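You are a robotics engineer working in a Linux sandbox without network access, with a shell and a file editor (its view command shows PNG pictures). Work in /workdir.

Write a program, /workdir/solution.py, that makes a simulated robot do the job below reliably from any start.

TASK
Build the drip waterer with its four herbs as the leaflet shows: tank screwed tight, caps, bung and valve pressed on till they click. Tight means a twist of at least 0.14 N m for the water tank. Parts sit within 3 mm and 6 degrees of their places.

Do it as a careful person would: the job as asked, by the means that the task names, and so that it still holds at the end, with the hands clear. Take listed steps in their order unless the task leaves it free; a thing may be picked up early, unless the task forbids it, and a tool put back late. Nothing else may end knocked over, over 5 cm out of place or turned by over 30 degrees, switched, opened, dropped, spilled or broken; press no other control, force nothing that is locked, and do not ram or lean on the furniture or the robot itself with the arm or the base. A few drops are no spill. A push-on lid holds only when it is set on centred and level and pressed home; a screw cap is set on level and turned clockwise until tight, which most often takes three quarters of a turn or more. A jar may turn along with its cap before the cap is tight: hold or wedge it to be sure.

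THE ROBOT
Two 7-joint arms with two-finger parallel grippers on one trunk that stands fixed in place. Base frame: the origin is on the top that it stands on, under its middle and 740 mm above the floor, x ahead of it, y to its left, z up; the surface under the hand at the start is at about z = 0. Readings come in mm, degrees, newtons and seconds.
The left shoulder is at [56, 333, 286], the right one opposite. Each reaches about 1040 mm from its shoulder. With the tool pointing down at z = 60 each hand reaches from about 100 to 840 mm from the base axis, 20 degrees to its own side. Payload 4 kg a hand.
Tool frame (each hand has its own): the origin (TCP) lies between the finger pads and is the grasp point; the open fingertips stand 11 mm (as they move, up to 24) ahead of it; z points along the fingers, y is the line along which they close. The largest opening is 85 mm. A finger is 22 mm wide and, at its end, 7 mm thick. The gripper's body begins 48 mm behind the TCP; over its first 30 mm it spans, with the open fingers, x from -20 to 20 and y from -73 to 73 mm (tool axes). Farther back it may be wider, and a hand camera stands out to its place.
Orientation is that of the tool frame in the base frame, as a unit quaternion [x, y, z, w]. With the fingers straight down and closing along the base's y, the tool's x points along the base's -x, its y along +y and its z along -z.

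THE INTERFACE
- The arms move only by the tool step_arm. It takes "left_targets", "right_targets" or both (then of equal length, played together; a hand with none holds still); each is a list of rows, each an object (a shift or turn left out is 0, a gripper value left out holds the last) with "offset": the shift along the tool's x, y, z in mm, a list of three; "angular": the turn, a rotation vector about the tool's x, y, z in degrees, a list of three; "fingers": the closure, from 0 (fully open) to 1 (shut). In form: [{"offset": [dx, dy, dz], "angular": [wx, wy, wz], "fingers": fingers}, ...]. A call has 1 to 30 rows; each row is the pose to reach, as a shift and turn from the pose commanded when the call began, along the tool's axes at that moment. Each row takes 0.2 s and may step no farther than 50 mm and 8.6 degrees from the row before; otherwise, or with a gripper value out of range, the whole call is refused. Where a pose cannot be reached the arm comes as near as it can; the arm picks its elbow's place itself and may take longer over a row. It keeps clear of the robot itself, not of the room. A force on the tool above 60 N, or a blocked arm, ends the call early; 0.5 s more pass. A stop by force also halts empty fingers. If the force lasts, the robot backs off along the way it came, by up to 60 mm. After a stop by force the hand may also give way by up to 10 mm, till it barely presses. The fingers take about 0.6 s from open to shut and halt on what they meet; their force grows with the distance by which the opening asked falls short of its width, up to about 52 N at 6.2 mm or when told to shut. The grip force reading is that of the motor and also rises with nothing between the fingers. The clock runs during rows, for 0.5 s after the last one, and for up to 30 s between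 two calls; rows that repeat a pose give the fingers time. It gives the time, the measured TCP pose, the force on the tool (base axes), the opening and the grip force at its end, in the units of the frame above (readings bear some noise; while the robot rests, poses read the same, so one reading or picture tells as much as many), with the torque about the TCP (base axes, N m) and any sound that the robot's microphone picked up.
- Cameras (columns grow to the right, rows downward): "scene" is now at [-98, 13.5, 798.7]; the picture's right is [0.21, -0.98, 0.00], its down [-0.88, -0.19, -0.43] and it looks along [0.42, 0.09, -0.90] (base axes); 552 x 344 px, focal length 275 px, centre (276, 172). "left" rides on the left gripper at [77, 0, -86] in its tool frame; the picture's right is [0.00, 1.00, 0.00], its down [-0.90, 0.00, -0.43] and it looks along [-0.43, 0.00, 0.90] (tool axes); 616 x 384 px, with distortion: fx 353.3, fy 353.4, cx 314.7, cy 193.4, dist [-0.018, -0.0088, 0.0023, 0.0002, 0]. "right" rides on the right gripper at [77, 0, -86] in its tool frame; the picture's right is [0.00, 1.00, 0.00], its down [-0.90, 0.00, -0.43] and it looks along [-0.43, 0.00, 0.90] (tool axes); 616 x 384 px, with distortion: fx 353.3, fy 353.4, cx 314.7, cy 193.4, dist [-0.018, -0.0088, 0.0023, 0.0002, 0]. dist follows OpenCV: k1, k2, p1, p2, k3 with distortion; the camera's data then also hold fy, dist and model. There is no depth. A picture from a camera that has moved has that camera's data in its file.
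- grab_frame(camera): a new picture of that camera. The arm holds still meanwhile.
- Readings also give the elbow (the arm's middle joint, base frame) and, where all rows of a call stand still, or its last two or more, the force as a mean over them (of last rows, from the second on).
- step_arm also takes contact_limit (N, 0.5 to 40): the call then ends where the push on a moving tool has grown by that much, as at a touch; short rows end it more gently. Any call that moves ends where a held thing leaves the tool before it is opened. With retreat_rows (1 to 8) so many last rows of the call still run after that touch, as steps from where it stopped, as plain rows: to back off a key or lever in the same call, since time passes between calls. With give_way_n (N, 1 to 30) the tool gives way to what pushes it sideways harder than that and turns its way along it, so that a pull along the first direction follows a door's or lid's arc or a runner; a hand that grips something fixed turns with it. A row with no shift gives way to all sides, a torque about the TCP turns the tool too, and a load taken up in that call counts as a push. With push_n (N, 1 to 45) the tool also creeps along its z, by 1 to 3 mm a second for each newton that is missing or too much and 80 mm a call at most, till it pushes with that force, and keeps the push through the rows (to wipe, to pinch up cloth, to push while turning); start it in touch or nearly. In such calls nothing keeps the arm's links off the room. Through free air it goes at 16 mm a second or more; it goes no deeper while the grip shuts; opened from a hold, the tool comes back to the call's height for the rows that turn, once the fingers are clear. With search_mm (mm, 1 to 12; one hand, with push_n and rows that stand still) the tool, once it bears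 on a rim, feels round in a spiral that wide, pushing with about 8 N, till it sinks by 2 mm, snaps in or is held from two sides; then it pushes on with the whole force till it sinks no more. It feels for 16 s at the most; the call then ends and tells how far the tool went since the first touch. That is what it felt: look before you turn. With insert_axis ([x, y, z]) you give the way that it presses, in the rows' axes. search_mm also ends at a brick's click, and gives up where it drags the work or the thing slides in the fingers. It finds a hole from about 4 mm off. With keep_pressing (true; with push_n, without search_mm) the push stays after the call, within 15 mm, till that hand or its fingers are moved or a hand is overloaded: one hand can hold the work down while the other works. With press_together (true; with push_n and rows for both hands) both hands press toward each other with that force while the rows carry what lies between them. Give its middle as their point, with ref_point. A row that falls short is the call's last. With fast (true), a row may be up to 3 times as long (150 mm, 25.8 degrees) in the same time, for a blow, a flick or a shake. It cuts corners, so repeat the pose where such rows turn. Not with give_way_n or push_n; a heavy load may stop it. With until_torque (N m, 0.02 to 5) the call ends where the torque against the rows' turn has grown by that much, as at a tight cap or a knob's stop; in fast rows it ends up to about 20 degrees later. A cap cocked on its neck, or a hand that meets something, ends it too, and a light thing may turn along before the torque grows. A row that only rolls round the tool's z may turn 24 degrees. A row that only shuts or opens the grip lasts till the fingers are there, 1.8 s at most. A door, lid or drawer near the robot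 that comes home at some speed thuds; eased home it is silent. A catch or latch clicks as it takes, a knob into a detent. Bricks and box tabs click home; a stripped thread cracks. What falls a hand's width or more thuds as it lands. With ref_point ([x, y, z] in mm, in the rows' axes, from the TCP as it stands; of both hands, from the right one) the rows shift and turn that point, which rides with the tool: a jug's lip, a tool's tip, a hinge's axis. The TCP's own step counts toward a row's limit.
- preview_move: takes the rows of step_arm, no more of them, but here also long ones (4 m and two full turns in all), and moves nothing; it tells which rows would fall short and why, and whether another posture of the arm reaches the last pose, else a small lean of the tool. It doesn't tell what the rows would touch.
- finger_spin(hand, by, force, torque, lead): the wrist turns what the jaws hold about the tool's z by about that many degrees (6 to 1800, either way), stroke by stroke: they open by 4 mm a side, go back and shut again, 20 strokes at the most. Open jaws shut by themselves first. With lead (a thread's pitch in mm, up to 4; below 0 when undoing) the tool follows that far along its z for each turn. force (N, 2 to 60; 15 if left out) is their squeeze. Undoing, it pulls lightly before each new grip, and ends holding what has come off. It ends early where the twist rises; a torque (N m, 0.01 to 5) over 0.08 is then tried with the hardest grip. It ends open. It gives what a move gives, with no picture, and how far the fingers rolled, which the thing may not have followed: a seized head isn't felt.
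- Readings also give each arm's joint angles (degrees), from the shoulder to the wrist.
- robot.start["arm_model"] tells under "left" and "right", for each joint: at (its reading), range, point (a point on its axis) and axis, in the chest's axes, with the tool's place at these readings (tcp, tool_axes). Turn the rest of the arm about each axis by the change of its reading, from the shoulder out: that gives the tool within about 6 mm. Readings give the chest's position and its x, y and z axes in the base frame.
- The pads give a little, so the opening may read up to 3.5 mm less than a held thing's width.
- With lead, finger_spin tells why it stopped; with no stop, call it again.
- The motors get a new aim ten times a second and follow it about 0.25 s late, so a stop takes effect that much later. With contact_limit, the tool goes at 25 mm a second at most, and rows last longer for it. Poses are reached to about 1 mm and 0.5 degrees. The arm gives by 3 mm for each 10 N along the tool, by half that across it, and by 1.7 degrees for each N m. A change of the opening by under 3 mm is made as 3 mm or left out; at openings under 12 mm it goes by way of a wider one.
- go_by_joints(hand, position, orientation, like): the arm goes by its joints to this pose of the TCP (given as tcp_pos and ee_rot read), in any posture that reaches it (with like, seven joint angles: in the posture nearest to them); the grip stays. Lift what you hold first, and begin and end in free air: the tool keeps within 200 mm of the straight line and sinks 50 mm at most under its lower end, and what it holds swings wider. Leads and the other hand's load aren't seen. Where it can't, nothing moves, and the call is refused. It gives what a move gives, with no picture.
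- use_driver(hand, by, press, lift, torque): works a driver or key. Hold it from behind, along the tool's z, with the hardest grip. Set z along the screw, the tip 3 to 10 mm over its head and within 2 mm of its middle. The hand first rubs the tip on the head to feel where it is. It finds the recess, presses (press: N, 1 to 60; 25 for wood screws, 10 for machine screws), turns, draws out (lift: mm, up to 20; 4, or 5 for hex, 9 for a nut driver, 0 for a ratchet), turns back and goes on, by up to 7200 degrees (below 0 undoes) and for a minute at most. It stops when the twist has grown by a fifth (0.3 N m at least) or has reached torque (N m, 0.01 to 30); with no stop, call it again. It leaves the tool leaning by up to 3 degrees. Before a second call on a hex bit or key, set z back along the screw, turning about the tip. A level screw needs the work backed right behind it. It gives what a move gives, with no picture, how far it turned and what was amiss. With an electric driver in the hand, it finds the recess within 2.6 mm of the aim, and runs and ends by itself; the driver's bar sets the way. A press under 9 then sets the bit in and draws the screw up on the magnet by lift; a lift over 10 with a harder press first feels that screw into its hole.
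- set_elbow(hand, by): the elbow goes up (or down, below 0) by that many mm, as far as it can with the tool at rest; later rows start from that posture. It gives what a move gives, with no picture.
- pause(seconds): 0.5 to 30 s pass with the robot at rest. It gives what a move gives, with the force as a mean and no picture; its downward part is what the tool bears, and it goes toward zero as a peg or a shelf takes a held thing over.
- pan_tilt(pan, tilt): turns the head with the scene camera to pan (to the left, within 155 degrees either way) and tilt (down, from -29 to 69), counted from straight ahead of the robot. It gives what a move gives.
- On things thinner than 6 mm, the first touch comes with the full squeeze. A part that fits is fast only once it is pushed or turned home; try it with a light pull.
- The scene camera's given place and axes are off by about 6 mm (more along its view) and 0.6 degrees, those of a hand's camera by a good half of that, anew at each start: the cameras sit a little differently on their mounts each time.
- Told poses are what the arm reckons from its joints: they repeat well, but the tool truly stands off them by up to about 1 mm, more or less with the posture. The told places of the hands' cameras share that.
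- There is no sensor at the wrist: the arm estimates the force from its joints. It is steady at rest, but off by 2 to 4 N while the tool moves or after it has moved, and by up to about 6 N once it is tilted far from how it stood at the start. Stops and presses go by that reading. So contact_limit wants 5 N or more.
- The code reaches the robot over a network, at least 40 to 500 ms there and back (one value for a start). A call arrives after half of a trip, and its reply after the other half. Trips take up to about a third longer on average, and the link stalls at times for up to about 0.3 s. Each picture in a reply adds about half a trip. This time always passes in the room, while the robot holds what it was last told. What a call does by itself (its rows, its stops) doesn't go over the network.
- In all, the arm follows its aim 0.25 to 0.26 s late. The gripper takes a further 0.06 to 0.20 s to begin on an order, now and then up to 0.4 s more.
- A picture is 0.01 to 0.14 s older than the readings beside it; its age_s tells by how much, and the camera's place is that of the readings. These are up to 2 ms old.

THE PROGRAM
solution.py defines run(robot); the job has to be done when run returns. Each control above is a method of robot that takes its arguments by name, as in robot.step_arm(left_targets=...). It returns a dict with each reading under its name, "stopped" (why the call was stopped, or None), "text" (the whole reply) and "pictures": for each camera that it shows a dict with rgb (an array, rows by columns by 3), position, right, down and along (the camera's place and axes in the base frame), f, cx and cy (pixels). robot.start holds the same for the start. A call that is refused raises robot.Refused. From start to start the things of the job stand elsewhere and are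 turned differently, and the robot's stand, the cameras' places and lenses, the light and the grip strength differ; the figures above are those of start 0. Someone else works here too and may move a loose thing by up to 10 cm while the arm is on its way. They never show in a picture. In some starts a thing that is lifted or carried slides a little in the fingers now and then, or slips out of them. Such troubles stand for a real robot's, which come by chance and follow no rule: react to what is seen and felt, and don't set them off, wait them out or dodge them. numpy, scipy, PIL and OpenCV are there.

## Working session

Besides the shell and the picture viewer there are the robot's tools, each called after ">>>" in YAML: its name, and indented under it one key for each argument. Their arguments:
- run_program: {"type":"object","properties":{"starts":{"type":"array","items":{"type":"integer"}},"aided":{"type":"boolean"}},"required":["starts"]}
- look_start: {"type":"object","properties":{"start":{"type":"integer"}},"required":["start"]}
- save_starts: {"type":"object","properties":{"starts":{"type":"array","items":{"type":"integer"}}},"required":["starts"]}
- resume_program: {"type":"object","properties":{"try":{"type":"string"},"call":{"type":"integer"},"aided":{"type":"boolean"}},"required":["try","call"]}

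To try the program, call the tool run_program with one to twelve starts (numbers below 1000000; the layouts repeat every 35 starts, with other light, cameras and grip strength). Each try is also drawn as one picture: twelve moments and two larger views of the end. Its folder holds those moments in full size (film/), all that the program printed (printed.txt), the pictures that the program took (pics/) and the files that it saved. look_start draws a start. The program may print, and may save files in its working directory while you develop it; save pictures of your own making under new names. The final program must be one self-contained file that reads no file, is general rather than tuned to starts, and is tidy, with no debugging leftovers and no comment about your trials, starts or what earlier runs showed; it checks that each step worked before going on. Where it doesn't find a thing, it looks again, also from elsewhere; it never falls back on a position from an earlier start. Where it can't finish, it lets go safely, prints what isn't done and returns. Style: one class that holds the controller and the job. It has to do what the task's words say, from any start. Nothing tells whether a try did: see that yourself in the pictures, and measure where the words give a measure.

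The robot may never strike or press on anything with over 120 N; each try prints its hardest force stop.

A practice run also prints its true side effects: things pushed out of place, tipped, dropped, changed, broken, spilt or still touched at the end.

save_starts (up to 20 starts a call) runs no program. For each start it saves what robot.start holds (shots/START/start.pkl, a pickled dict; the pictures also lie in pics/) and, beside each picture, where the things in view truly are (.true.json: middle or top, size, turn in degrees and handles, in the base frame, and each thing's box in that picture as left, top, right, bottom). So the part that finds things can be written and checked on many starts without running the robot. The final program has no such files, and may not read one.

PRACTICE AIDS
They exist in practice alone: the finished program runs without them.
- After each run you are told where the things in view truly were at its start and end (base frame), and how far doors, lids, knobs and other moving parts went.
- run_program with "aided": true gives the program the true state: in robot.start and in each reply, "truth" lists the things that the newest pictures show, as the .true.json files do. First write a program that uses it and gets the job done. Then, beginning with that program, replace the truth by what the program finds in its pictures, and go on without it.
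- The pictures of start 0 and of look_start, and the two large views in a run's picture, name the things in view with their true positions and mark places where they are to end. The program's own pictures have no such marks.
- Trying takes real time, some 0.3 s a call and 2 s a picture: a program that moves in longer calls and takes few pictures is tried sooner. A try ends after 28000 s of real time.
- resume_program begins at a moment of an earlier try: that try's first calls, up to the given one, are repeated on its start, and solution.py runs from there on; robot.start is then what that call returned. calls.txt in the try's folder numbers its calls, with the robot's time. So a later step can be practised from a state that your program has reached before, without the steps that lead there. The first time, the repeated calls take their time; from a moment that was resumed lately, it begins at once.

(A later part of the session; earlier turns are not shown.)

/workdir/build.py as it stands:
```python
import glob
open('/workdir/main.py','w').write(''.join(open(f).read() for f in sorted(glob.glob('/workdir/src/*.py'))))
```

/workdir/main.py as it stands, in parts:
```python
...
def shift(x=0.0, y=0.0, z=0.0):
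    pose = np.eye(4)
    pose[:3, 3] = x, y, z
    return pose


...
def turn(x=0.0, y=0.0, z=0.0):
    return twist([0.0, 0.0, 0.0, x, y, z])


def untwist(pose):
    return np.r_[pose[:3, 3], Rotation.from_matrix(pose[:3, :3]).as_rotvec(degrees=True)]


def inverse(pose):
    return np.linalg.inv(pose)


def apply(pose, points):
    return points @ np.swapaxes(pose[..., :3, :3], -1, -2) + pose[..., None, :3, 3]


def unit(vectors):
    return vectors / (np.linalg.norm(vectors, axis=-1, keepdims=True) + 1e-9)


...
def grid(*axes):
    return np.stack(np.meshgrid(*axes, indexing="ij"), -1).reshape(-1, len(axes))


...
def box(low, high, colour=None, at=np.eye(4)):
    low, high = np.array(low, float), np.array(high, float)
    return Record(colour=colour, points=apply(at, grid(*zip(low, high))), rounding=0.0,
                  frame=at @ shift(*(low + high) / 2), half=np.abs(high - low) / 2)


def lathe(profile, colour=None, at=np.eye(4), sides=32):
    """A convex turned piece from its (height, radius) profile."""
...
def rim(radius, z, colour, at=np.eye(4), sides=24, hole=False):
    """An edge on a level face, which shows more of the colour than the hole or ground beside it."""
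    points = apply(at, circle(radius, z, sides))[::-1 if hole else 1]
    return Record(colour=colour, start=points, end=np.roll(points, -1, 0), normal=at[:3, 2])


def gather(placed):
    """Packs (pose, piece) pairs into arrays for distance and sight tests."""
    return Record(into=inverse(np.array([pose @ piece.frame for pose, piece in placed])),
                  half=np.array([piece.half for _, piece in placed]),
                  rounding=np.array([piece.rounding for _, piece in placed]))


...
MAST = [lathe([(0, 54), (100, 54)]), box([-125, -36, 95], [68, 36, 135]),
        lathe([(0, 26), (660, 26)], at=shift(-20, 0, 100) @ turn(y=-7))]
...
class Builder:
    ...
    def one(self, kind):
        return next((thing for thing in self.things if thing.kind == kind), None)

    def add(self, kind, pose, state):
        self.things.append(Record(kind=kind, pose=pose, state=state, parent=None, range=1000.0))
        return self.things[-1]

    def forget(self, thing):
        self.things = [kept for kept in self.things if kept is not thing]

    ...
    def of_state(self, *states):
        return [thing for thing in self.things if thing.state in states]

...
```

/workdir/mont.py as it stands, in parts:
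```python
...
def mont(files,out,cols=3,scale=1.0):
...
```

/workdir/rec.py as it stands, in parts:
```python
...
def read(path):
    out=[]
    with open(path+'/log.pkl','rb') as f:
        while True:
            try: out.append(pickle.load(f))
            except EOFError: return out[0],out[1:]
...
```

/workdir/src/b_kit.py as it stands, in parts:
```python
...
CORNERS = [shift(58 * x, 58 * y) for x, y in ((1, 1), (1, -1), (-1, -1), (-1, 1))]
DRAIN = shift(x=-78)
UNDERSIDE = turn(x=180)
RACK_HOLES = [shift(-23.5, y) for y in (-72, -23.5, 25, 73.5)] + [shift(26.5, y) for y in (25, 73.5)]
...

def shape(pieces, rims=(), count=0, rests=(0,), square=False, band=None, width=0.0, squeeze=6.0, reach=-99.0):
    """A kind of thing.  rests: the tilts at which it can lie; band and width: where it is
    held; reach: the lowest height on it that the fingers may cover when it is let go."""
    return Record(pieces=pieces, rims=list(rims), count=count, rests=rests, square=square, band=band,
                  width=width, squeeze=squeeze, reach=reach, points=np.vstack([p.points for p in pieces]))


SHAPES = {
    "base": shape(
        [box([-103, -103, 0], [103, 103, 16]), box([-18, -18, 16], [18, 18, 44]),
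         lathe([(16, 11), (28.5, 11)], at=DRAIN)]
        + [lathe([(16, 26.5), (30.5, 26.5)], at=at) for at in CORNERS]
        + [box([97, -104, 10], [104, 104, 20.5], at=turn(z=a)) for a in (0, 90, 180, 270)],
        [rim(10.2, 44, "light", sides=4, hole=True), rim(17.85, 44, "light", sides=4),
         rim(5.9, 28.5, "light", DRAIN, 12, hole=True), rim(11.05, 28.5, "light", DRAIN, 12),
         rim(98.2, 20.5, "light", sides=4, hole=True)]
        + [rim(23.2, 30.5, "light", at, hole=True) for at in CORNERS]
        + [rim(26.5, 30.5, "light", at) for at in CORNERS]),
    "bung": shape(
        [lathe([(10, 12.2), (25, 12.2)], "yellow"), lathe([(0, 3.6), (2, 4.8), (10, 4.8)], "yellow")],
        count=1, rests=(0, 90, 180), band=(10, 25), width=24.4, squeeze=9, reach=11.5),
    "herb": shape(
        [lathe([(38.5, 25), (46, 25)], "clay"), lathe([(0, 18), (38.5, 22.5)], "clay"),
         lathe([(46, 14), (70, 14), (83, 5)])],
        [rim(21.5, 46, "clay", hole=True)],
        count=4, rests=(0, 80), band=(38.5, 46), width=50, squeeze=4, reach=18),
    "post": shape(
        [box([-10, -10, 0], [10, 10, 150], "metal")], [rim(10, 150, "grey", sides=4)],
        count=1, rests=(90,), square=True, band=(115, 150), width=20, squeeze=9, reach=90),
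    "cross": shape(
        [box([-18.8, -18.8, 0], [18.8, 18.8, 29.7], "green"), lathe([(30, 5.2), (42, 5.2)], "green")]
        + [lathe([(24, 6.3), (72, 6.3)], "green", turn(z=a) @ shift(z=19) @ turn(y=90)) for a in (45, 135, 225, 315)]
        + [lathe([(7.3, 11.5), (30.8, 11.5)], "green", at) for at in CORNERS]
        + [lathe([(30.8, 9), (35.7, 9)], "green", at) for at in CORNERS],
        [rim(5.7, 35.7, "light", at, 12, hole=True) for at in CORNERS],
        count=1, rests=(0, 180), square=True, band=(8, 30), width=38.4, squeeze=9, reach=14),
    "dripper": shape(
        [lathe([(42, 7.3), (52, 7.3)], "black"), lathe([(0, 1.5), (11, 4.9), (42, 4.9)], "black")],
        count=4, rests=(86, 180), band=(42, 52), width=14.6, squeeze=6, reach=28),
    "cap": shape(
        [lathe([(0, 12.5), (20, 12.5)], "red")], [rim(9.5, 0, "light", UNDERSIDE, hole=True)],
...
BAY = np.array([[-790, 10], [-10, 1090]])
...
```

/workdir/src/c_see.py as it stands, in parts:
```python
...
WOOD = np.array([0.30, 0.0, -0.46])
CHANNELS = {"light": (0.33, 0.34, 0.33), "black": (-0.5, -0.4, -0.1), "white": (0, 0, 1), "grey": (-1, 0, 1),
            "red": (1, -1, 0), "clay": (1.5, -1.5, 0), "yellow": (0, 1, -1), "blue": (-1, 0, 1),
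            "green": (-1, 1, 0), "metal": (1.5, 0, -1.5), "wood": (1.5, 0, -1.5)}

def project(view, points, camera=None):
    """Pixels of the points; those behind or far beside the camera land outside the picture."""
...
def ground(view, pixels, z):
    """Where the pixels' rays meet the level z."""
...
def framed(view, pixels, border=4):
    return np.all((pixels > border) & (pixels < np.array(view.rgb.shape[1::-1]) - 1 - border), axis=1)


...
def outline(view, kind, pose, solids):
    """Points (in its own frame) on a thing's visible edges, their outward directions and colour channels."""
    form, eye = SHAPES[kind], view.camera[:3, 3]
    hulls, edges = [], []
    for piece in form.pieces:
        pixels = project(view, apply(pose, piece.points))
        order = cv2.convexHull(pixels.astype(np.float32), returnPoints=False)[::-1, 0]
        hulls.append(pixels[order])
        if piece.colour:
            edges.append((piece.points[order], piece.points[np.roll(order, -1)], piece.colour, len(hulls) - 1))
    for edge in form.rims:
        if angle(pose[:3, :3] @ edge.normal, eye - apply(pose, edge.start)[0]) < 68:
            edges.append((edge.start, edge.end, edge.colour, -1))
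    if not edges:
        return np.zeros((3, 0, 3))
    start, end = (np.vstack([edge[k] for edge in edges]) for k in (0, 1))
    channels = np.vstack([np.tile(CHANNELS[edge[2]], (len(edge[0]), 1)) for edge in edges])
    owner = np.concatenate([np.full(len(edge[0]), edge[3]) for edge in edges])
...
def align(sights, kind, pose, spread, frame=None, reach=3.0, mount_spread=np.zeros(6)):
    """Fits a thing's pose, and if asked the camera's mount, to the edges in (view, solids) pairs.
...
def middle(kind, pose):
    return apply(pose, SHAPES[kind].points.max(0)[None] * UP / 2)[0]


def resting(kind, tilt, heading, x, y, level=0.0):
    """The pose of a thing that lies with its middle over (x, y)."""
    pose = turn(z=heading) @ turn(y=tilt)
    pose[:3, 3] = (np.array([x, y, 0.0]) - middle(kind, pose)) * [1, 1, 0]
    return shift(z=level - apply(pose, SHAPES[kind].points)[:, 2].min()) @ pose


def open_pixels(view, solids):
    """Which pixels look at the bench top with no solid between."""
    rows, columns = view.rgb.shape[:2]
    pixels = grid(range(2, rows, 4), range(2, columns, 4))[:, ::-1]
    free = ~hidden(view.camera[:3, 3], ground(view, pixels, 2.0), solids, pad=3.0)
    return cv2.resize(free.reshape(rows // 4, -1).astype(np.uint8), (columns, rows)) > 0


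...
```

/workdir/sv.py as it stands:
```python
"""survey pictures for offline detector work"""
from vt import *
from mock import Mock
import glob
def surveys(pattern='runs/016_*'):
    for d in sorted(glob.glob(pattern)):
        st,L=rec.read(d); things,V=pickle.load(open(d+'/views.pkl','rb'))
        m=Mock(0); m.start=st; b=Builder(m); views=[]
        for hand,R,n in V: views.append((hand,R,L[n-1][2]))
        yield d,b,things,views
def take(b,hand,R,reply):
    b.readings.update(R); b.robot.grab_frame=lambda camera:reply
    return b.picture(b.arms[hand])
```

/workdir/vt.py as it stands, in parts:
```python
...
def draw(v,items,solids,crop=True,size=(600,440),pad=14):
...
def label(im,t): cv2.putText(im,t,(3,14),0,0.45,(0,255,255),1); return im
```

View /workdir/tmp/a.png

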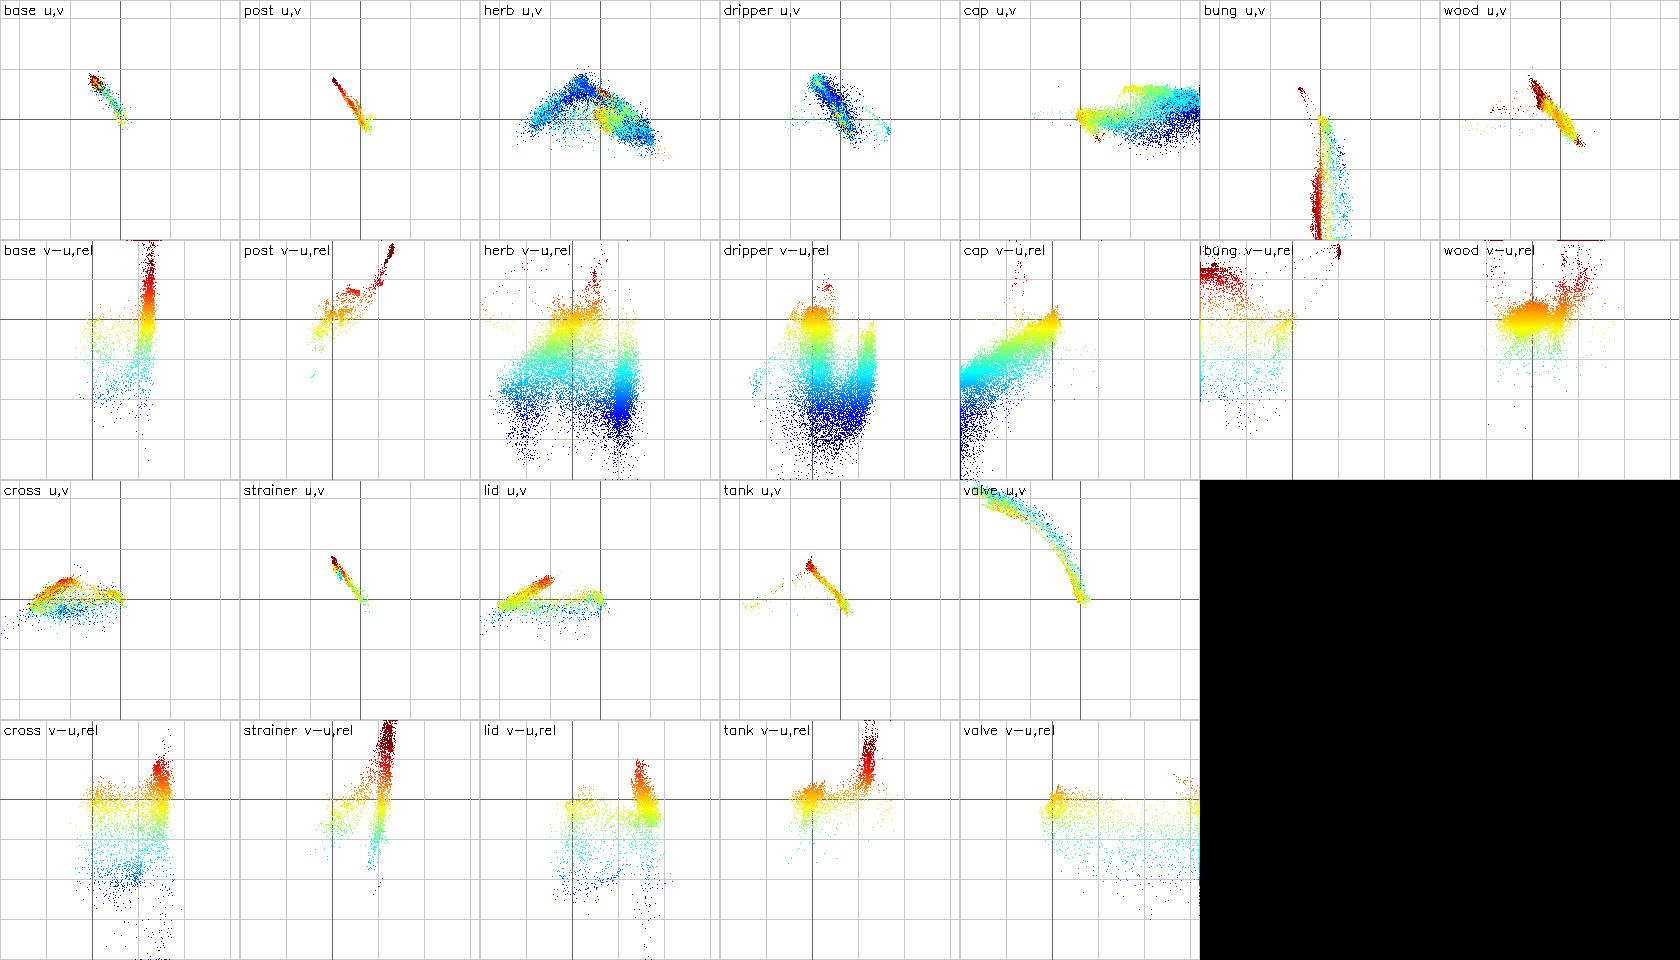

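```bash
cd /workdir; python3 - <<'E'
s=open('src/b_kit.py').read()
a=s.index('def shape('); b=s.index('BAY =')
s=s[:a]+'''def shape(pieces, rims=(), count=0, rests=(0,), square=False, band=None, width=0.0, squeeze=6.0, reach=-99.0):
    """A kind of thing, known by the colour of its first piece.  rests: the tilts at which it can lie;
    band and width: where it is held; reach: the lowest height on it that the fingers may cover in its seat."""
    points = np.vstack([piece.points for piece in pieces])
    return Record(pieces=pieces, rims=list(rims), count=count, rests=rests, square=square, band=band, width=width,
                  squeeze=squeeze, reach=reach, points=points, size=np.linalg.norm(np.ptp(points, axis=0)) / 2)


SHAPES = {
    "base": shape(
        [box([-103, -103, 0], [103, 103, 16], "plate"), box([-18, -18, 16], [18, 18, 44], "plate"),
         lathe([(16, 11), (28.5, 11)], "plate", DRAIN)]
        + [lathe([(16, 26.5), (30.5, 26.5)], "plate", at) for at in CORNERS]
        + [box([97, -104, 10], [104, 104, 20.5], "plate", turn(z=a)) for a in (0, 90, 180, 270)],
        [rim(10.2, 44, "light", sides=4, hole=True), rim(17.85, 44, "light", sides=4),
         rim(5.9, 28.5, "light", DRAIN, 12, hole=True), rim(11.05, 28.5, "light", DRAIN, 12),
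         rim(98.2, 20.5, "light", sides=4, hole=True)]
        + [rim(23.2, 30.5, "light", at, hole=True) for at in CORNERS]
        + [rim(26.5, 30.5, "light", at) for at in CORNERS], square=True),
    "cross": shape(
        [box([-18.8, -18.8, 0], [18.8, 18.8, 29.7], "green"), lathe([(30, 5.2), (42, 5.2)], "green")]
        + [lathe([(24, 6.3), (72, 6.3)], "green", turn(z=a) @ shift(z=19) @ turn(y=90)) for a in (45, 135, 225, 315)]
        + [lathe([(7.3, 11.5), (30.8, 11.5)], "green", at) for at in CORNERS]
        + [lathe([(30.8, 9), (35.7, 9)], "green", at) for at in CORNERS],
        [rim(5.7, 35.7, "light", at, 12, hole=True) for at in CORNERS],
        count=1, square=True, band=(8, 30), width=38.4, squeeze=9, reach=14),
    "tank": shape(
        [lathe([(0, 29.5), (17.5, 29.5)], "green"), lathe([(17.5, 29), (100, 29)], "clear")],
        count=1, rests=(90, 0), band=(45, 100), width=59, squeeze=6, reach=40),
    "lid": shape(
        [lathe([(6, 29.5), (16, 29.5), (18, 11)], "green"), lathe([(0, 22.5), (6, 22.5)], "green"),
         lathe([(16, 10.7), (30, 10.7)], "green")],
        [rim(4.8, 30, "light", sides=12, hole=True)],
        count=1, band=(18, 30), width=21.4, squeeze=7, reach=19),
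    "herb": shape(
        [lathe([(46, 21), (47, 21)], "soil"), lathe([(38.5, 25), (46, 25)], "clay"),
         lathe([(0, 18), (38.5, 22.5)], "clay"), lathe([(47, 14), (70, 14), (83, 5)], "soil")],
        [rim(21.5, 46, "clay", hole=True)],
        count=4, band=(38.5, 46), width=50, squeeze=4, reach=18),
    "strainer": shape(
        [lathe([(16, 29.5), (31, 29.5)], "white"), lathe([(0, 25), (2, 26.5), (16, 26.5)], "white")],
        [rim(23.5, 31, "light", hole=True)],
        count=1, band=(16, 31), width=59, squeeze=5, reach=17.5),
    "cap": shape(
        [lathe([(0, 12.5), (20, 12.5)], "red")], [rim(9.5, 0, "light", UNDERSIDE, hole=True)],
        count=4, rests=(0, 90), band=(0, 20), width=25, squeeze=9, reach=0),
    "bung": shape(
        [lathe([(10, 11.7), (25, 11.7)], "yellow"), lathe([(0, 3.6), (2, 4.8), (10, 4.8)], "yellow")],
        count=1, rests=(0, 90, 180), band=(10, 25), width=24.2, squeeze=9, reach=11.5),
    "valve": shape(
        [lathe([(10, 8.8), (25, 8.8)], "blue"), lathe([(0, 3), (2, 4), (10, 4)], "blue")],
        count=1, rests=(90, 0, 180), band=(10, 25), width=18, squeeze=9, reach=8),
    "dripper": shape(
        [lathe([(42, 7.3), (52, 7.3)], "black"), lathe([(0, 1.5), (11, 4.9), (42, 4.9)], "black")],
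        count=4, rests=(86,), band=(42, 52), width=14.6, squeeze=6, reach=28),
    "post": shape(
        [box([-10, -10, 0], [10, 10, 150], "metal")], [rim(10, 150, "clear", sides=4)],
        rests=(90,), square=True, band=(115, 150), width=20, squeeze=9, reach=90),
    "rack": shape(
        [lathe([(30, 5.5), (31, 5.5)], "hole", at, 12) for at in RACK_HOLES] + [box([-49, -97, 0], [49, 97, 30])],
        [rim(5.5, 30, "light", at, 12, hole=True) for at in RACK_HOLES]),
    "leaflet": shape(
        [box([-2, -213, 0], [2, 213, 90], "paper", turn(y=22)), box([-2, -213, 0], [14, 213, 318], at=turn(y=22)),
         box([-14, -213, 0], [2, 213, 305], at=shift(x=192) @ turn(y=-14)), box([60, -213, 0], [150, 213, 150])]),
    "bench": shape(
        [box([-800, -20, -100], [20, 2500, -2]), box([10, -100, -100], [200, 2500, 1500]),
         box([-1500, -200, -100], [200, -10, 1500]), box([-560, 1025, 0], [-285, 2500, 85]),
         box([-560, 1095, 0], [-285, 2500, 170]), box([-285, 1105, 0], [0, 2500, 320])]),
    "unseen": shape([box([-830, 0, 0], [0, 2500, 200]), box([-260, 330, 0], [0, 2500, 320])]),
}
RACK_ON_BENCH, LEAFLET_ON_BENCH = shift(-298, 329), shift(-222, 612)
'''+s[b:]
open('src/b_kit.py','w').write(s)
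s=open('src/c_see.py').read()
s=s.replace('''CHANNELS = {"light": (0.33, 0.34, 0.33), "black": (-0.5, -0.4, -0.1), "white": (0, 0, 1), "grey": (-1, 0, 1),''','''CHANNELS = {"light": (0.33, 0.34, 0.33), "black": (-0.5, -0.4, -0.1), "white": (0, 0, 1), "clear": (-1, 0, 1),''')
s=s.replace('''"metal": (1.5, 0, -1.5), "wood": (1.5, 0, -1.5)}''','''"metal": (1.5, 0, -1.5)}''')
s=s.replace("        if piece.colour:\n","        if piece.colour in CHANNELS:\n")
s+='''

def evidence(view, valid):
    """For each colour, how much every pixel speaks for it (1) or against it (-1); 0 where it isn't valid."""
    warmth, tint = np.moveaxis(view.logs @ np.float32([[0.55, 0.83], [0.28, -1.38], [-0.83, 0.55]]), 2, 0)
    light = view.logs[..., 1]
    wood = valid & (warmth > 0.27) & (np.abs(tint) < 0.14)
    if wood.sum() > 2000:
        tint = tint - np.median(tint[wood])
    wood = (wood & (np.abs(tint) < 0.08)).astype(np.float32)

    def nearby(values, usual):
        for size, weight in ((161, 0.002), (35, 0.03)):
            usual = (cv2.blur(values * wood, (size, size)) + weight * usual) / (cv2.blur(wood, (size, size)) + weight)
        return usual

    shade, pale = nearby(light, np.median(light)) - light, 1 - warmth / nearby(warmth, 0.5)
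    plain = (0.17 - np.abs(tint)) / 0.05
    maps = {"red": [(tint - 0.42) / 0.15], "clay": [(tint - 0.1) / 0.06, (0.55 - tint) / 0.1],
            "yellow": [(-tint - 0.2) / 0.1, (warmth - 0.6) / 0.15], "blue": [(-warmth - 0.25) / 0.15],
            "green": [(-tint - 0.16) / 0.08, (0.6 - warmth) / 0.1, (warmth + 0.55) / 0.1],
            "black": [(shade + 0.6 * pale - 0.65) / 0.2, (shade - 0.1) / 0.15, plain + 1],
            "plate": [(pale - 0.55) / 0.15, plain], "white": [(pale - 0.4) / 0.15, plain, (0.75 - shade) / 0.2],
            "clear": [(pale - 0.3) / 0.25, plain], "paper": [(pale - 0.5) / 0.15], "hole": [(shade - 0.45) / 0.25]}
    maps = {colour: np.clip(np.min(parts, axis=0), -1, 1) * valid for colour, parts in maps.items()}
    return {**maps, "soil": np.maximum(maps["black"], maps["green"]), "valid": valid.astype(np.float32)}


def stencils(view, kind, pose, origin, scale, size):
    """The thing's picture, as one mask for each of its colours."""
    pieces = [piece for piece in SHAPES[kind].pieces if piece.colour]
    colours = list({piece.colour: 0 for piece in pieces})
    labels = np.zeros((size, size), np.uint8)
    for piece in sorted(pieces, key=lambda piece: -np.linalg.norm((pose @ piece.frame - view.camera)[:3, 3])):
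        pixels = (project(view, apply(pose, piece.points)) - origin) * scale
        hull = cv2.convexHull((16 * pixels).astype(np.int32))
        cv2.fillConvexPoly(labels, hull, colours.index(piece.colour) + 1, shift=4)
    return {colour: (labels == number + 1).astype(np.float32) for number, colour in enumerate(colours)}


def match(view, maps, kind, poses, slack, size=64):
    """Slides a thing from the poses over the bench, by up to slack, to where its colours fit best."""
    centre = middle(kind, poses[0])
    scale = size * apply(inverse(view.camera), centre[None])[0, 2] / (2.6 * SHAPES[kind].size * view.focal[0])
    margin = int(size * slack / (2.6 * SHAPES[kind].size)) + 1
    pixel = project(view, centre[None])[0]
    origin = pixel - size / 2 / scale
    warp = np.c_[scale * np.eye(2), margin - scale * origin]
    colours = {piece.colour for piece in SHAPES[kind].pieces if piece.colour} | {"valid"}
    crops = {colour: cv2.warpAffine(maps[colour], warp, (size + 2 * margin,) * 2) for colour in colours}
    best = None
    for pose in poses:
        masks = stencils(view, kind, pose, origin, scale, size)
        whole, scores = sum(masks.values()), 0
        for colour, mask in masks.items():
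            ring = cv2.dilate(mask, np.ones((7, 7))) * (1 - whole)
            scores = (scores + cv2.matchTemplate(crops[colour], mask, cv2.TM_CCORR)
                      - cv2.matchTemplate(np.maximum(crops[colour], 0), ring, cv2.TM_CCORR))
        row, column = np.unravel_index(np.argmax(scores), scores.shape)
        if best is None or scores[row, column] > best.score:
            shown = (crops["valid"][row:row + size, column:column + size] * whole).sum()
            move = ground(view, pixel + np.array([column - margin, row - margin]) / scale, centre[2])[0] - centre
            best = Record(pose=shift(*move) @ pose, score=scores[row, column], shown=shown / (whole.sum() + 1),
                          quality=scores[row, column] / (shown + 1), area=scores[row, column] / scale ** 2)
    return best


def recognise(view, maps, kind, x, y, slack, level=0.0):
    """The best of all the ways in which a thing can lie near (x, y)."""
    form, found = SHAPES[kind], []
    for tilt in form.rests:
        span = 360 if tilt % 180 else 90 if form.square else 1
        poses = [resting(kind, tilt, heading, x, y, level) for heading in range(0, span, 15)]
        pose = match(view, maps, kind, poses, slack).pose
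        around = shift(*middle(kind, pose))
        poses = [around @ turn(z=by) @ inverse(around) @ pose for by in (range(-9, 10, 3) if span > 1 else [0])]
        found.append(match(view, maps, kind, poses, 0.2 * form.size))
    return max(found, key=lambda each: each.area * (1.04 if each is found[0] else 1))


def blobs(view, maps, kind):
    """Places on the bench where the picture has a patch of a thing's colour, of about its size."""
    form = SHAPES[kind]
    mask = cv2.morphologyEx((maps[form.pieces[0].colour] > 0).astype(np.uint8), cv2.MORPH_OPEN, np.ones((2, 2)))
    _, _, stats, centres = cv2.connectedComponentsWithStats(mask)
    places = ground(view, centres, middle(kind, resting(kind, form.rests[0], 0, 0, 0))[2])
    areas = stats[:, 4] * (apply(inverse(view.camera), places)[:, 2] / view.focal[0] / form.size) ** 2
    return [places[k] for k in np.argsort(-areas) if k and 0.13 < areas[k] < 5]


def erase(view, maps, kind, pose):
    """Takes the pixels that a thing explains out of the evidence."""
    covered = np.zeros(view.rgb.shape[:2], np.uint8)
    for piece in SHAPES[kind].pieces:
        cv2.fillConvexPoly(covered, cv2.convexHull(project(view, apply(pose, piece.points)).astype(np.int32)), 1)
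    covered = cv2.dilate(covered, np.ones((3, 3))) > 0
    for image in maps.values():
        image[covered] = 0
'''
open('src/c_see.py','w').write(s)
E
cat > src/f_find.py <<'E'

    def colours(self, view, without):
        """The evidence in a picture, where it shows this kit's part of the bench past all but some things."""
        rows, columns = view.rgb.shape[:2]
        spots = apply(inverse(self.one("bench").pose), ground(view, grid(range(2, rows, 4), range(2, columns, 4))[:, ::-1], 0))
        inside = np.all((spots[:, :2] > BAY[0] - 40) & (spots[:, :2] < BAY[1] + 40), 1).reshape(rows // 4, -1)
        inside = cv2.resize(inside.astype(np.uint8), (columns, rows)) > 0
        solids = self.solids(view.arm, without + self.of_state("unseen"), seeing=True)
        return evidence(view, inside & open_pixels(view, solids))

    def spot(self, view):
        """Checks the loose things that a picture should show, and notes the new ones in it."""
        maps, eye = self.colours(view, [t for t in self.of_state("loose") if t.kind != "post"]), view.camera[:3, 3]
        if not self.one("base"):
            for place in blobs(view, maps, "base")[:2]:
                found = recognise(view, maps, "base", *place[:2], 60)
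                if found.shown > 0.75 and found.quality > 0.7 and not self.one("base"):
                    erase(view, maps, "base", self.add("base", found.pose, "fixed").pose)
        known = [thing for thing in self.of_state("loose") if SHAPES[thing.kind].count]
        for thing in sorted(known, key=lambda thing: -SHAPES[thing.kind].size):
            centre = middle(thing.kind, thing.pose)
            distance = np.linalg.norm(centre - eye)
            if not framed(view, project(view, centre[None]), -40)[0]:
                continue
            found = recognise(view, maps, thing.kind, *centre[:2], 12)
            if found.shown > 0.85 and found.quality > 0.3 and distance < 1.2 * thing.range:
                thing.pose, thing.range = same_turn(thing, found.pose), distance
            if found.shown > 0.85 and found.quality < 0.3 and distance < max(450, 1.2 * thing.range):
                self.forget(thing)
            else:
                erase(view, maps, thing.kind, thing.pose)
        for kind, form in SHAPES.items():
            for place in blobs(view, maps, kind) if form.count else ():
                found = recognise(view, maps, kind, *place[:2], 0.7 * form.size)
                self.log.append((kind, found))
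                if found.shown > 0.85 and found.quality > 0.5:
                    self.add(kind, found.pose, "loose").range = np.linalg.norm(place - eye)
                    erase(view, maps, kind, found.pose)
E
cat >> src/c_see.py <<'E'


def same_turn(thing, pose):
    """Of the poses that look the same for a standing thing, the one nearest to its last."""
    if abs(pose[2, 2]) < 0.9 or thing.pose[2, 2] * pose[2, 2] < 0.9:
        return pose
    spin = untwist(inverse(pose) @ thing.pose)[5]
    return pose @ turn(z=90 * np.round(spin / 90) if SHAPES[thing.kind].square else spin)
E
python3 build.py
cat > t11.py <<'E'
from sv import *
import time,sys
G={};B={}; ims=[]
for d,b,things,views in surveys(*sys.argv[1:]):
    b.things=[t for t in things if t.kind in('bench','rack','leaflet','post')]; t0=time.time(); hist=[]
    for hand,R,rep in views:
        v=take(b,hand,R,rep); b.log=[]; b.spot(v); hist.append(len(b.things))
        for k,f in b.log:
            if f.shown>0.85:
                c=middle(k,f.pose); e=min(np.linalg.norm((middle(k,t.pose)-c)[:2]) for t in things if t.kind==k)
                (G if e<15 else B).setdefault(k,[]).append(round(float(f.quality),2))
                if (e>15 and f.quality>0.35) or (e<15 and f.quality<0.5): ims.append(label(draw(v,[(k,f.pose)],b.solids(v.arm,b.things,seeing=True),size=(200,200),pad=15),f'{d[-3:]} {k} {f.quality:.2f} {"ok" if e<15 else "BAD"}'))
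    out=[]
    for t in things:
        e=min([np.linalg.norm((middle(t.kind,t.pose)-middle(x.kind,x.pose))[:2]) for x in b.things if x.kind==t.kind]+[999])
        if e>9: out.append(f'{t.kind}:{e:.0f}')
    print(d[-8:],hist,out,'%.1fs'%((time.time()-t0)/len(views)))
for k in G: print(k,'good',sorted(G[k])[:6],np.median(G[k]),'bad',sorted(B.get(k,[]))[-6:])
if ims: mont(ims[:32],'tmp/a.png',8)
E
OMP_NUM_THREADS=1 python3 t11.py
```

```text
_start11 [12, 17, 20, 22, 22, 23, 23, 27, 27] ['base:11', 'cross:12', 'herb:9', 'dripper:11', 'lid:9', 'cap:10'] 0.6s
_start16 [11, 16, 16, 21, 21, 21, 21, 21, 22] ['dripper:137', 'tank:999'] 0.4s
_start17 [12, 16, 19, 22, 22, 25, 28, 28, 28] ['base:12', 'dripper:9', 'herb:9', 'tank:999', 'valve:9', 'bung:9'] 0.5s
_start31 [13, 18, 19, 21, 23, 23, 23, 23, 23] ['tank:999'] 0.6s
6_start4 [13, 19, 20, 22, 23, 23, 23, 23, 23] ['bung:9'] 0.5s
6_start6 [15, 19, 22, 23, 25, 25, 25, 25, 25] [] 0.6s
6_start7 [14, 19, 21, 23, 23, 23, 23, 24, 24] [] 0.6s
6_start9 [13, 18, 20, 20, 23, 23, 23, 23, 23] ['base:11', 'valve:999'] 0.5s
herb good [0.5, 0.52, 0.53, 0.54, 0.55, 0.55] 0.62 bad [0.15, 0.19, 0.19, 0.25, 0.36, 0.36]
cap good [0.65, 0.65, 0.67, 0.67, 0.67, 0.68] 0.73 bad []
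dripper good [0.28, 0.3, 0.44, 0.5, 0.51, 0.52] 0.61 bad [0.5, 0.51, 0.52, 0.57, 0.6, 0.61]
cross good [0.54, 0.57, 0.58, 0.59, 0.59, 0.61] 0.59 bad []
tank good [0.7, 0.75, 0.79, 0.82, 0.84] 0.79 bad [-0.69, -0.47, -0.37, 0.18, 0.19]
lid good [0.87, 0.88, 0.91, 0.91, 0.91, 0.92] 0.91 bad [-0.6, -0.6, -0.6, -0.6, -0.59, -0.19]
strainer good [0.61, 0.65, 0.84, 0.85, 0.85, 0.87] 0.85 bad [0.72, 0.73, 0.73, 0.76, 0.77, 0.79]
bung good [0.78, 0.82, 0.83, 0.85, 0.86, 0.9] 0.855 bad []
valve good [0.45, 0.45, 0.48, 0.48, 0.52, 0.56] 0.56 bad []
```

View /workdir/tmp/a.png

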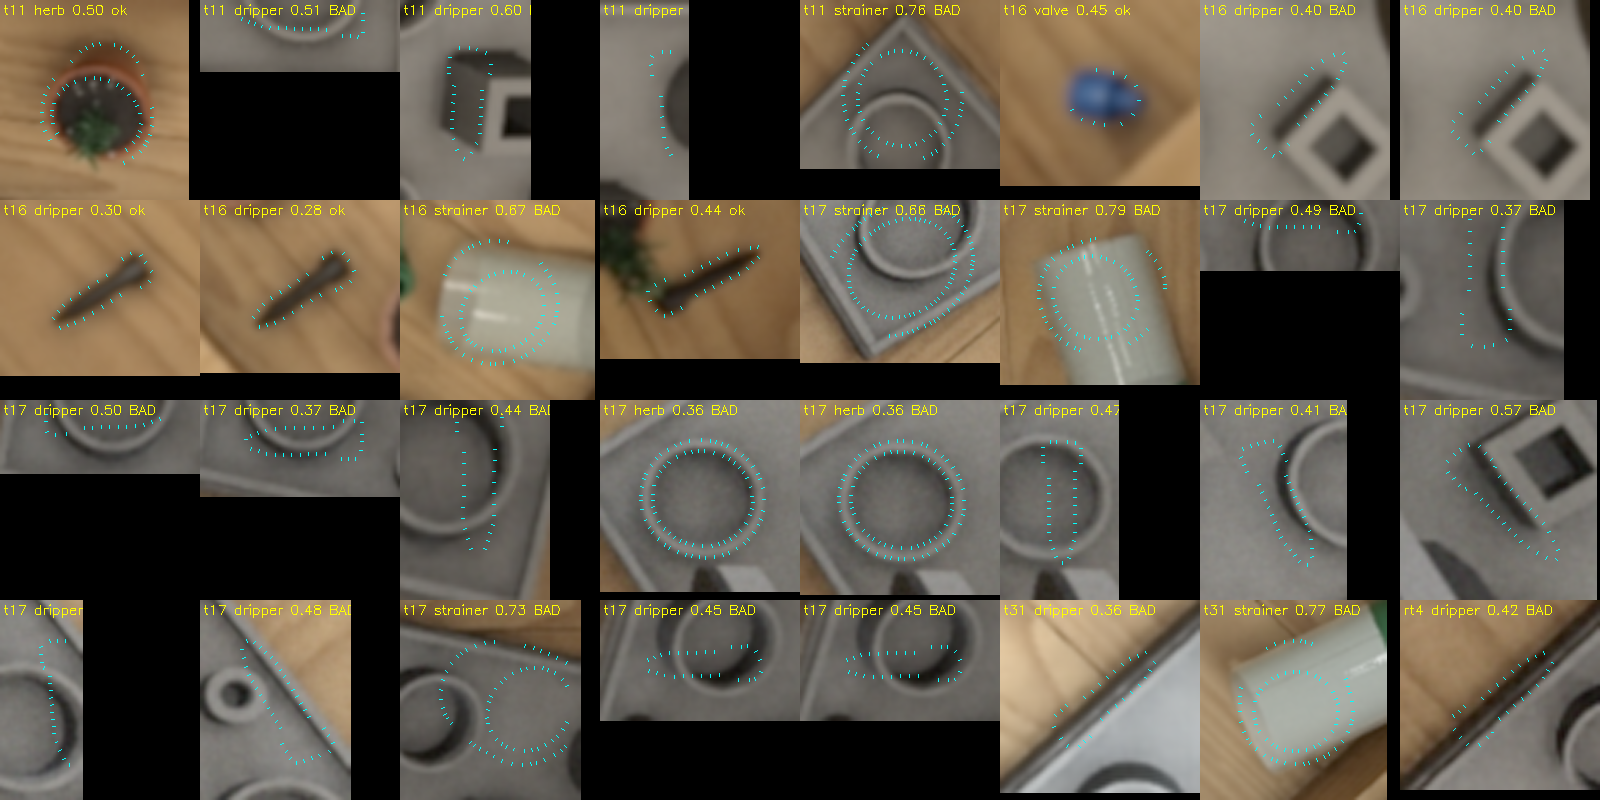

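```bash
cd /workdir; python3 - <<'E'
s=open('src/c_see.py').read()
a=s.index('    best = None\n    for pose in poses:'); b=s.index('def recognise')
s=s[:a]+'''    best = None
    for pose in poses:
        masks = stencils(view, kind, pose, origin, scale, size)
        whole, inside, outside = sum(masks.values()), 0, 0
        near = cv2.dilate(whole, np.ones((3, 3)))
        for colour, mask in masks.items():
            ring = cv2.dilate(mask, np.ones((9, 9))) * (1 - near)
            inside += cv2.matchTemplate(crops[colour], mask, cv2.TM_CCORR)
            outside += cv2.matchTemplate(np.maximum(crops[colour], 0), ring * mask.sum() / (ring.sum() + 20), cv2.TM_CCORR)
        row, column = np.unravel_index(np.argmax(inside - outside), inside.shape)
        score = (inside - outside)[row, column]
        if best is None or score > best.area * scale ** 2:
            move = ground(view, pixel + np.array([column - margin, row - margin]) / scale, centre[2])[0] - centre
            shown = (crops["valid"][row:row + size, column:column + size] * whole).sum() / (whole.sum() + 1)
            best = Record(pose=shift(*move) @ pose, area=score / scale ** 2, quality=score / (whole.sum() + 1), shown=shown)
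    return best


'''+s[b:]
s=s.replace("hull = cv2.convexHull((16 * pixels).astype(np.int32))","hull = cv2.convexHull((16 * (pixels - 0.5 * unit(pixels - pixels.mean(0)))).astype(np.int32))")
s=s.replace("(shade + 0.6 * pale - 0.65) / 0.2","(shade + 0.6 * pale - 0.55) / 0.2")
s=s.replace('"blue": [(-warmth - 0.25) / 0.15]','"blue": [(-warmth - 0.17) / 0.12]')
s=s.replace("solids, pad=3.0)","solids, pad=4.0)")
open('src/c_see.py','w').write(s)
s=open('src/f_find.py').read()
s=s.replace("if found.shown > 0.85 and found.quality > 0.5:","if found.shown > 0.6 and found.quality > 0.4:")
open('src/f_find.py','w').write(s)
s=open('t11.py').read()
s=s.replace("('bench','rack','leaflet','post')","('bench','rack','leaflet','post','base')").replace("if f.shown>0.85:","if f.shown>0.6:").replace("f.quality>0.35","f.quality>0.25").replace("f.quality<0.5","f.quality<0.45")
s=s.replace("    for hand,R,rep in views:\n","""    for h,a in b.arms.items():
        base=b.one('base'); S=[]
        for hand,R,rep in views:
            if hand==h: v=take(b,hand,R,rep); S.append((v,b.solids(a,[base],seeing=True)))
        if S: f=align(S,'base',base.pose,[.3,.3,0,0,0,.3],reach=14,mount_spread=[2.5,2.5,2.5,.4,.4,.4]); a.mount=f.mount if f.support>.3 else a.mount
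    for hand,R,rep in views:
""")
s=s.replace("if e>9: out.append(f'{t.kind}:{e:.0f}')","if e>9: out.append(f'{t.kind}:{e:.0f}')\n        if e>30:\n            for hand,R,rep in views:\n                v=take(b,hand,R,rep)\n                if framed(v,project(v,middle(t.kind,t.pose)[None]),5)[0]: ims.insert(0,label(draw(v,[(t.kind,t.pose)],gather([(np.eye(4),MAST[0])]),size=(200,200),pad=25),f'{d[-3:]} MISS'))")
open('t11.py','w').write(s)
E
python3 build.py; OMP_NUM_THREADS=1 python3 t11.py
```

```text
_start11 [15, 19, 21, 21, 21, 21, 21, 23, 23] [] 0.6s
_start16 [16, 20, 21, 24, 24, 24, 24, 24, 24] ['tank:999'] 0.6s
_start17 [12, 16, 20, 21, 21, 23, 25, 25, 25] ['tank:999'] 0.6s
_start31 [14, 19, 20, 23, 25, 25, 25, 25, 25] [] 0.6s
6_start4 [14, 19, 20, 22, 23, 23, 23, 23, 23] ['dripper:14', 'herb:10', 'dripper:12', 'herb:13', 'dripper:13', 'cap:21', 'cap:22', 'cap:13', 'cap:14', 'valve:13'] 0.6s
6_start6 [16, 20, 22, 22, 23, 23, 23, 23, 23] [] 0.6s
6_start7 [14, 19, 21, 22, 22, 22, 22, 23, 23] [] 0.6s
6_start9 [12, 16, 19, 19, 25, 25, 25, 25, 25] [] 0.6s
herb good [0.48, 0.49, 0.62, 0.69, 0.71, 0.72] 0.78 bad [-0.5, -0.23, -0.18, -0.08, -0.04, 0.74]
cap good [0.53, 0.54, 0.61, 0.68, 0.71, 0.71] 0.795 bad [0.85, 0.87]
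dripper good [0.48, 0.54, 0.62, 0.71, 0.71, 0.72] 0.795 bad [0.39, 0.43, 0.47, 0.51, 0.78, 0.85]
cross good [0.7, 0.72, 0.72, 0.72, 0.72, 0.75] 0.72 bad []
tank good [0.63, 0.71, 0.8, 0.82, 0.83, 0.85] 0.81 bad [-0.42, -0.32, -0.21, -0.19, -0.17, -0.02]
lid good [0.96, 0.96, 0.97, 0.97, 0.97, 0.97] 0.97 bad [-0.57, -0.38, -0.33, -0.32, -0.24, -0.15]
strainer good [0.49, 0.68, 0.76, 0.89, 0.9, 0.92] 0.895 bad [0.45, 0.47, 0.47, 0.49, 0.59, 0.75]
bung good [0.82, 0.88, 0.9, 0.9, 0.93, 0.93] 0.915 bad []
valve good [0.57, 0.62, 0.62, 0.64, 0.71, 0.75] 0.675 bad []
```

View /workdir/tmp/a.png

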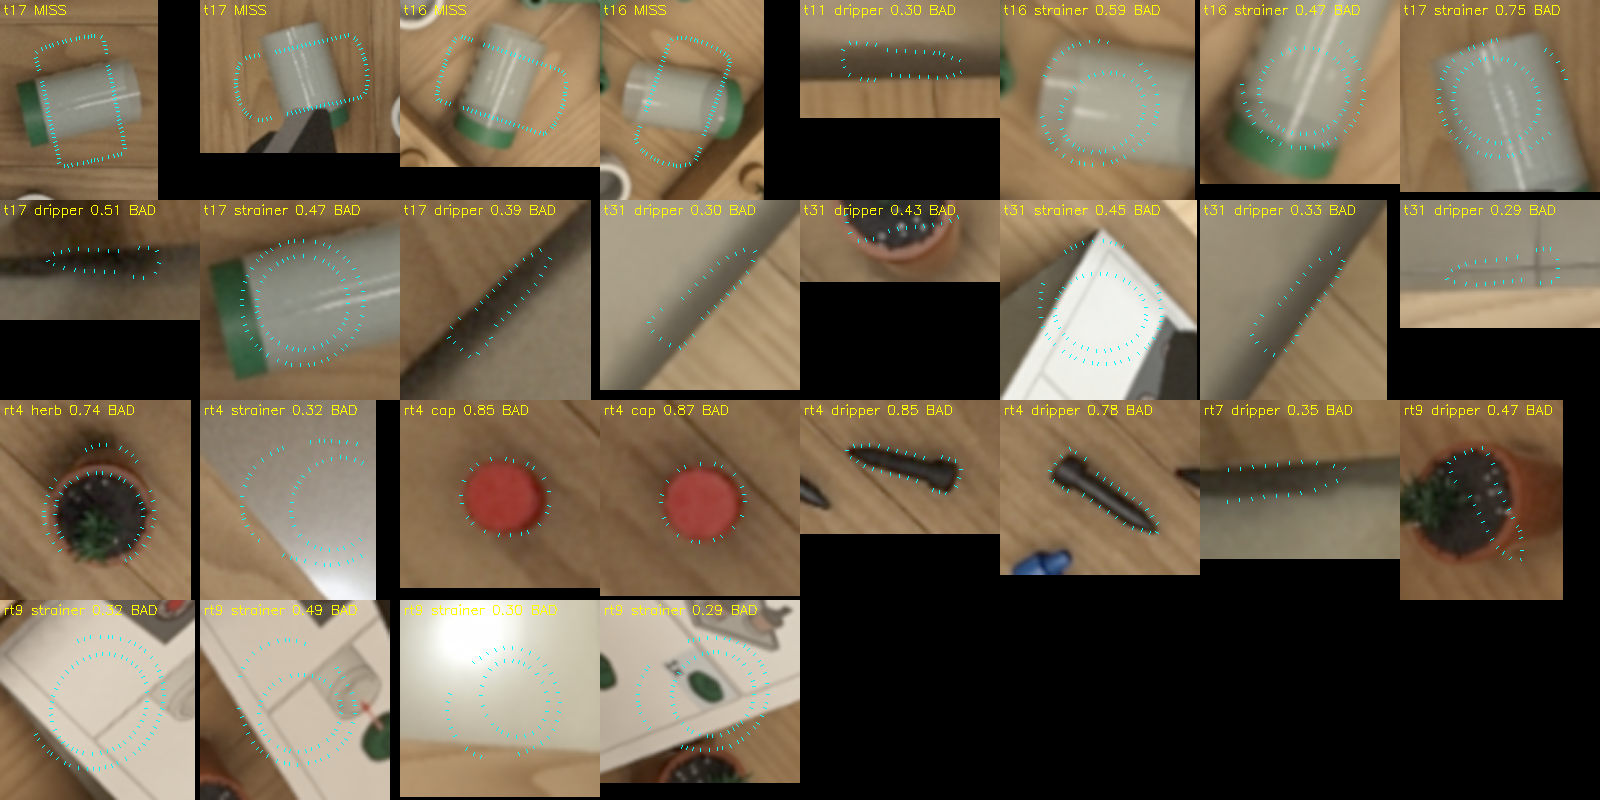

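```bash
cd /workdir; cat > t12.py <<'E'
from sv import *
ims=[]
for pat in ('runs/016_start16','runs/016_start17'):
  for d,b,things,views in surveys(pat):
    b.things=[t for t in things if t.kind in('bench','rack','leaflet','post','base')]; t=[x for x in things if x.kind=='tank'][0]; c=middle('tank',t.pose)
    for hand,R,rep in views:
        v=take(b,hand,R,rep); p=project(v,c[None])
        if framed(v,p,40)[0]:
            m=b.colours(v,[]); x,y=p[0].astype(int); cr=lambda a:cv2.resize(a[y-40:y+40,x-40:x+40],(200,200))
            ims+=[cr(v.rgb[...,::-1]).astype('uint8')]+[cv2.cvtColor(((cr(m[k])+1)*127).astype('uint8'),8) for k in('green','clear','valid')]
            f=recognise(v,m,'tank',*c[:2],20); print(f.quality,f.shown,[q.round() for q in blobs(v,m,'tank')],c)
mont(ims,'tmp/a.png',8)
E
python3 t12.py
```

```text
0.702196 0.8722614 [array([263., 283.,  30.]), array([384., 151.,  30.])] [285.  420.   29.5]
0.8048102 0.9989236 [array([269., 276.,  30.]), array([389., 154.,  30.]), array([259., 462.,  30.])] [285.  420.   29.5]
0.37204292 0.42925885 [array([284., 395.,  30.]), array([428., 315.,  30.])] [525.  517.   29.5]
0.8736388 0.9989035 [array([298., 432.,  30.]), array([431., 317.,  30.]), array([511., 558.,  30.])] [525.  517.   29.5]
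```

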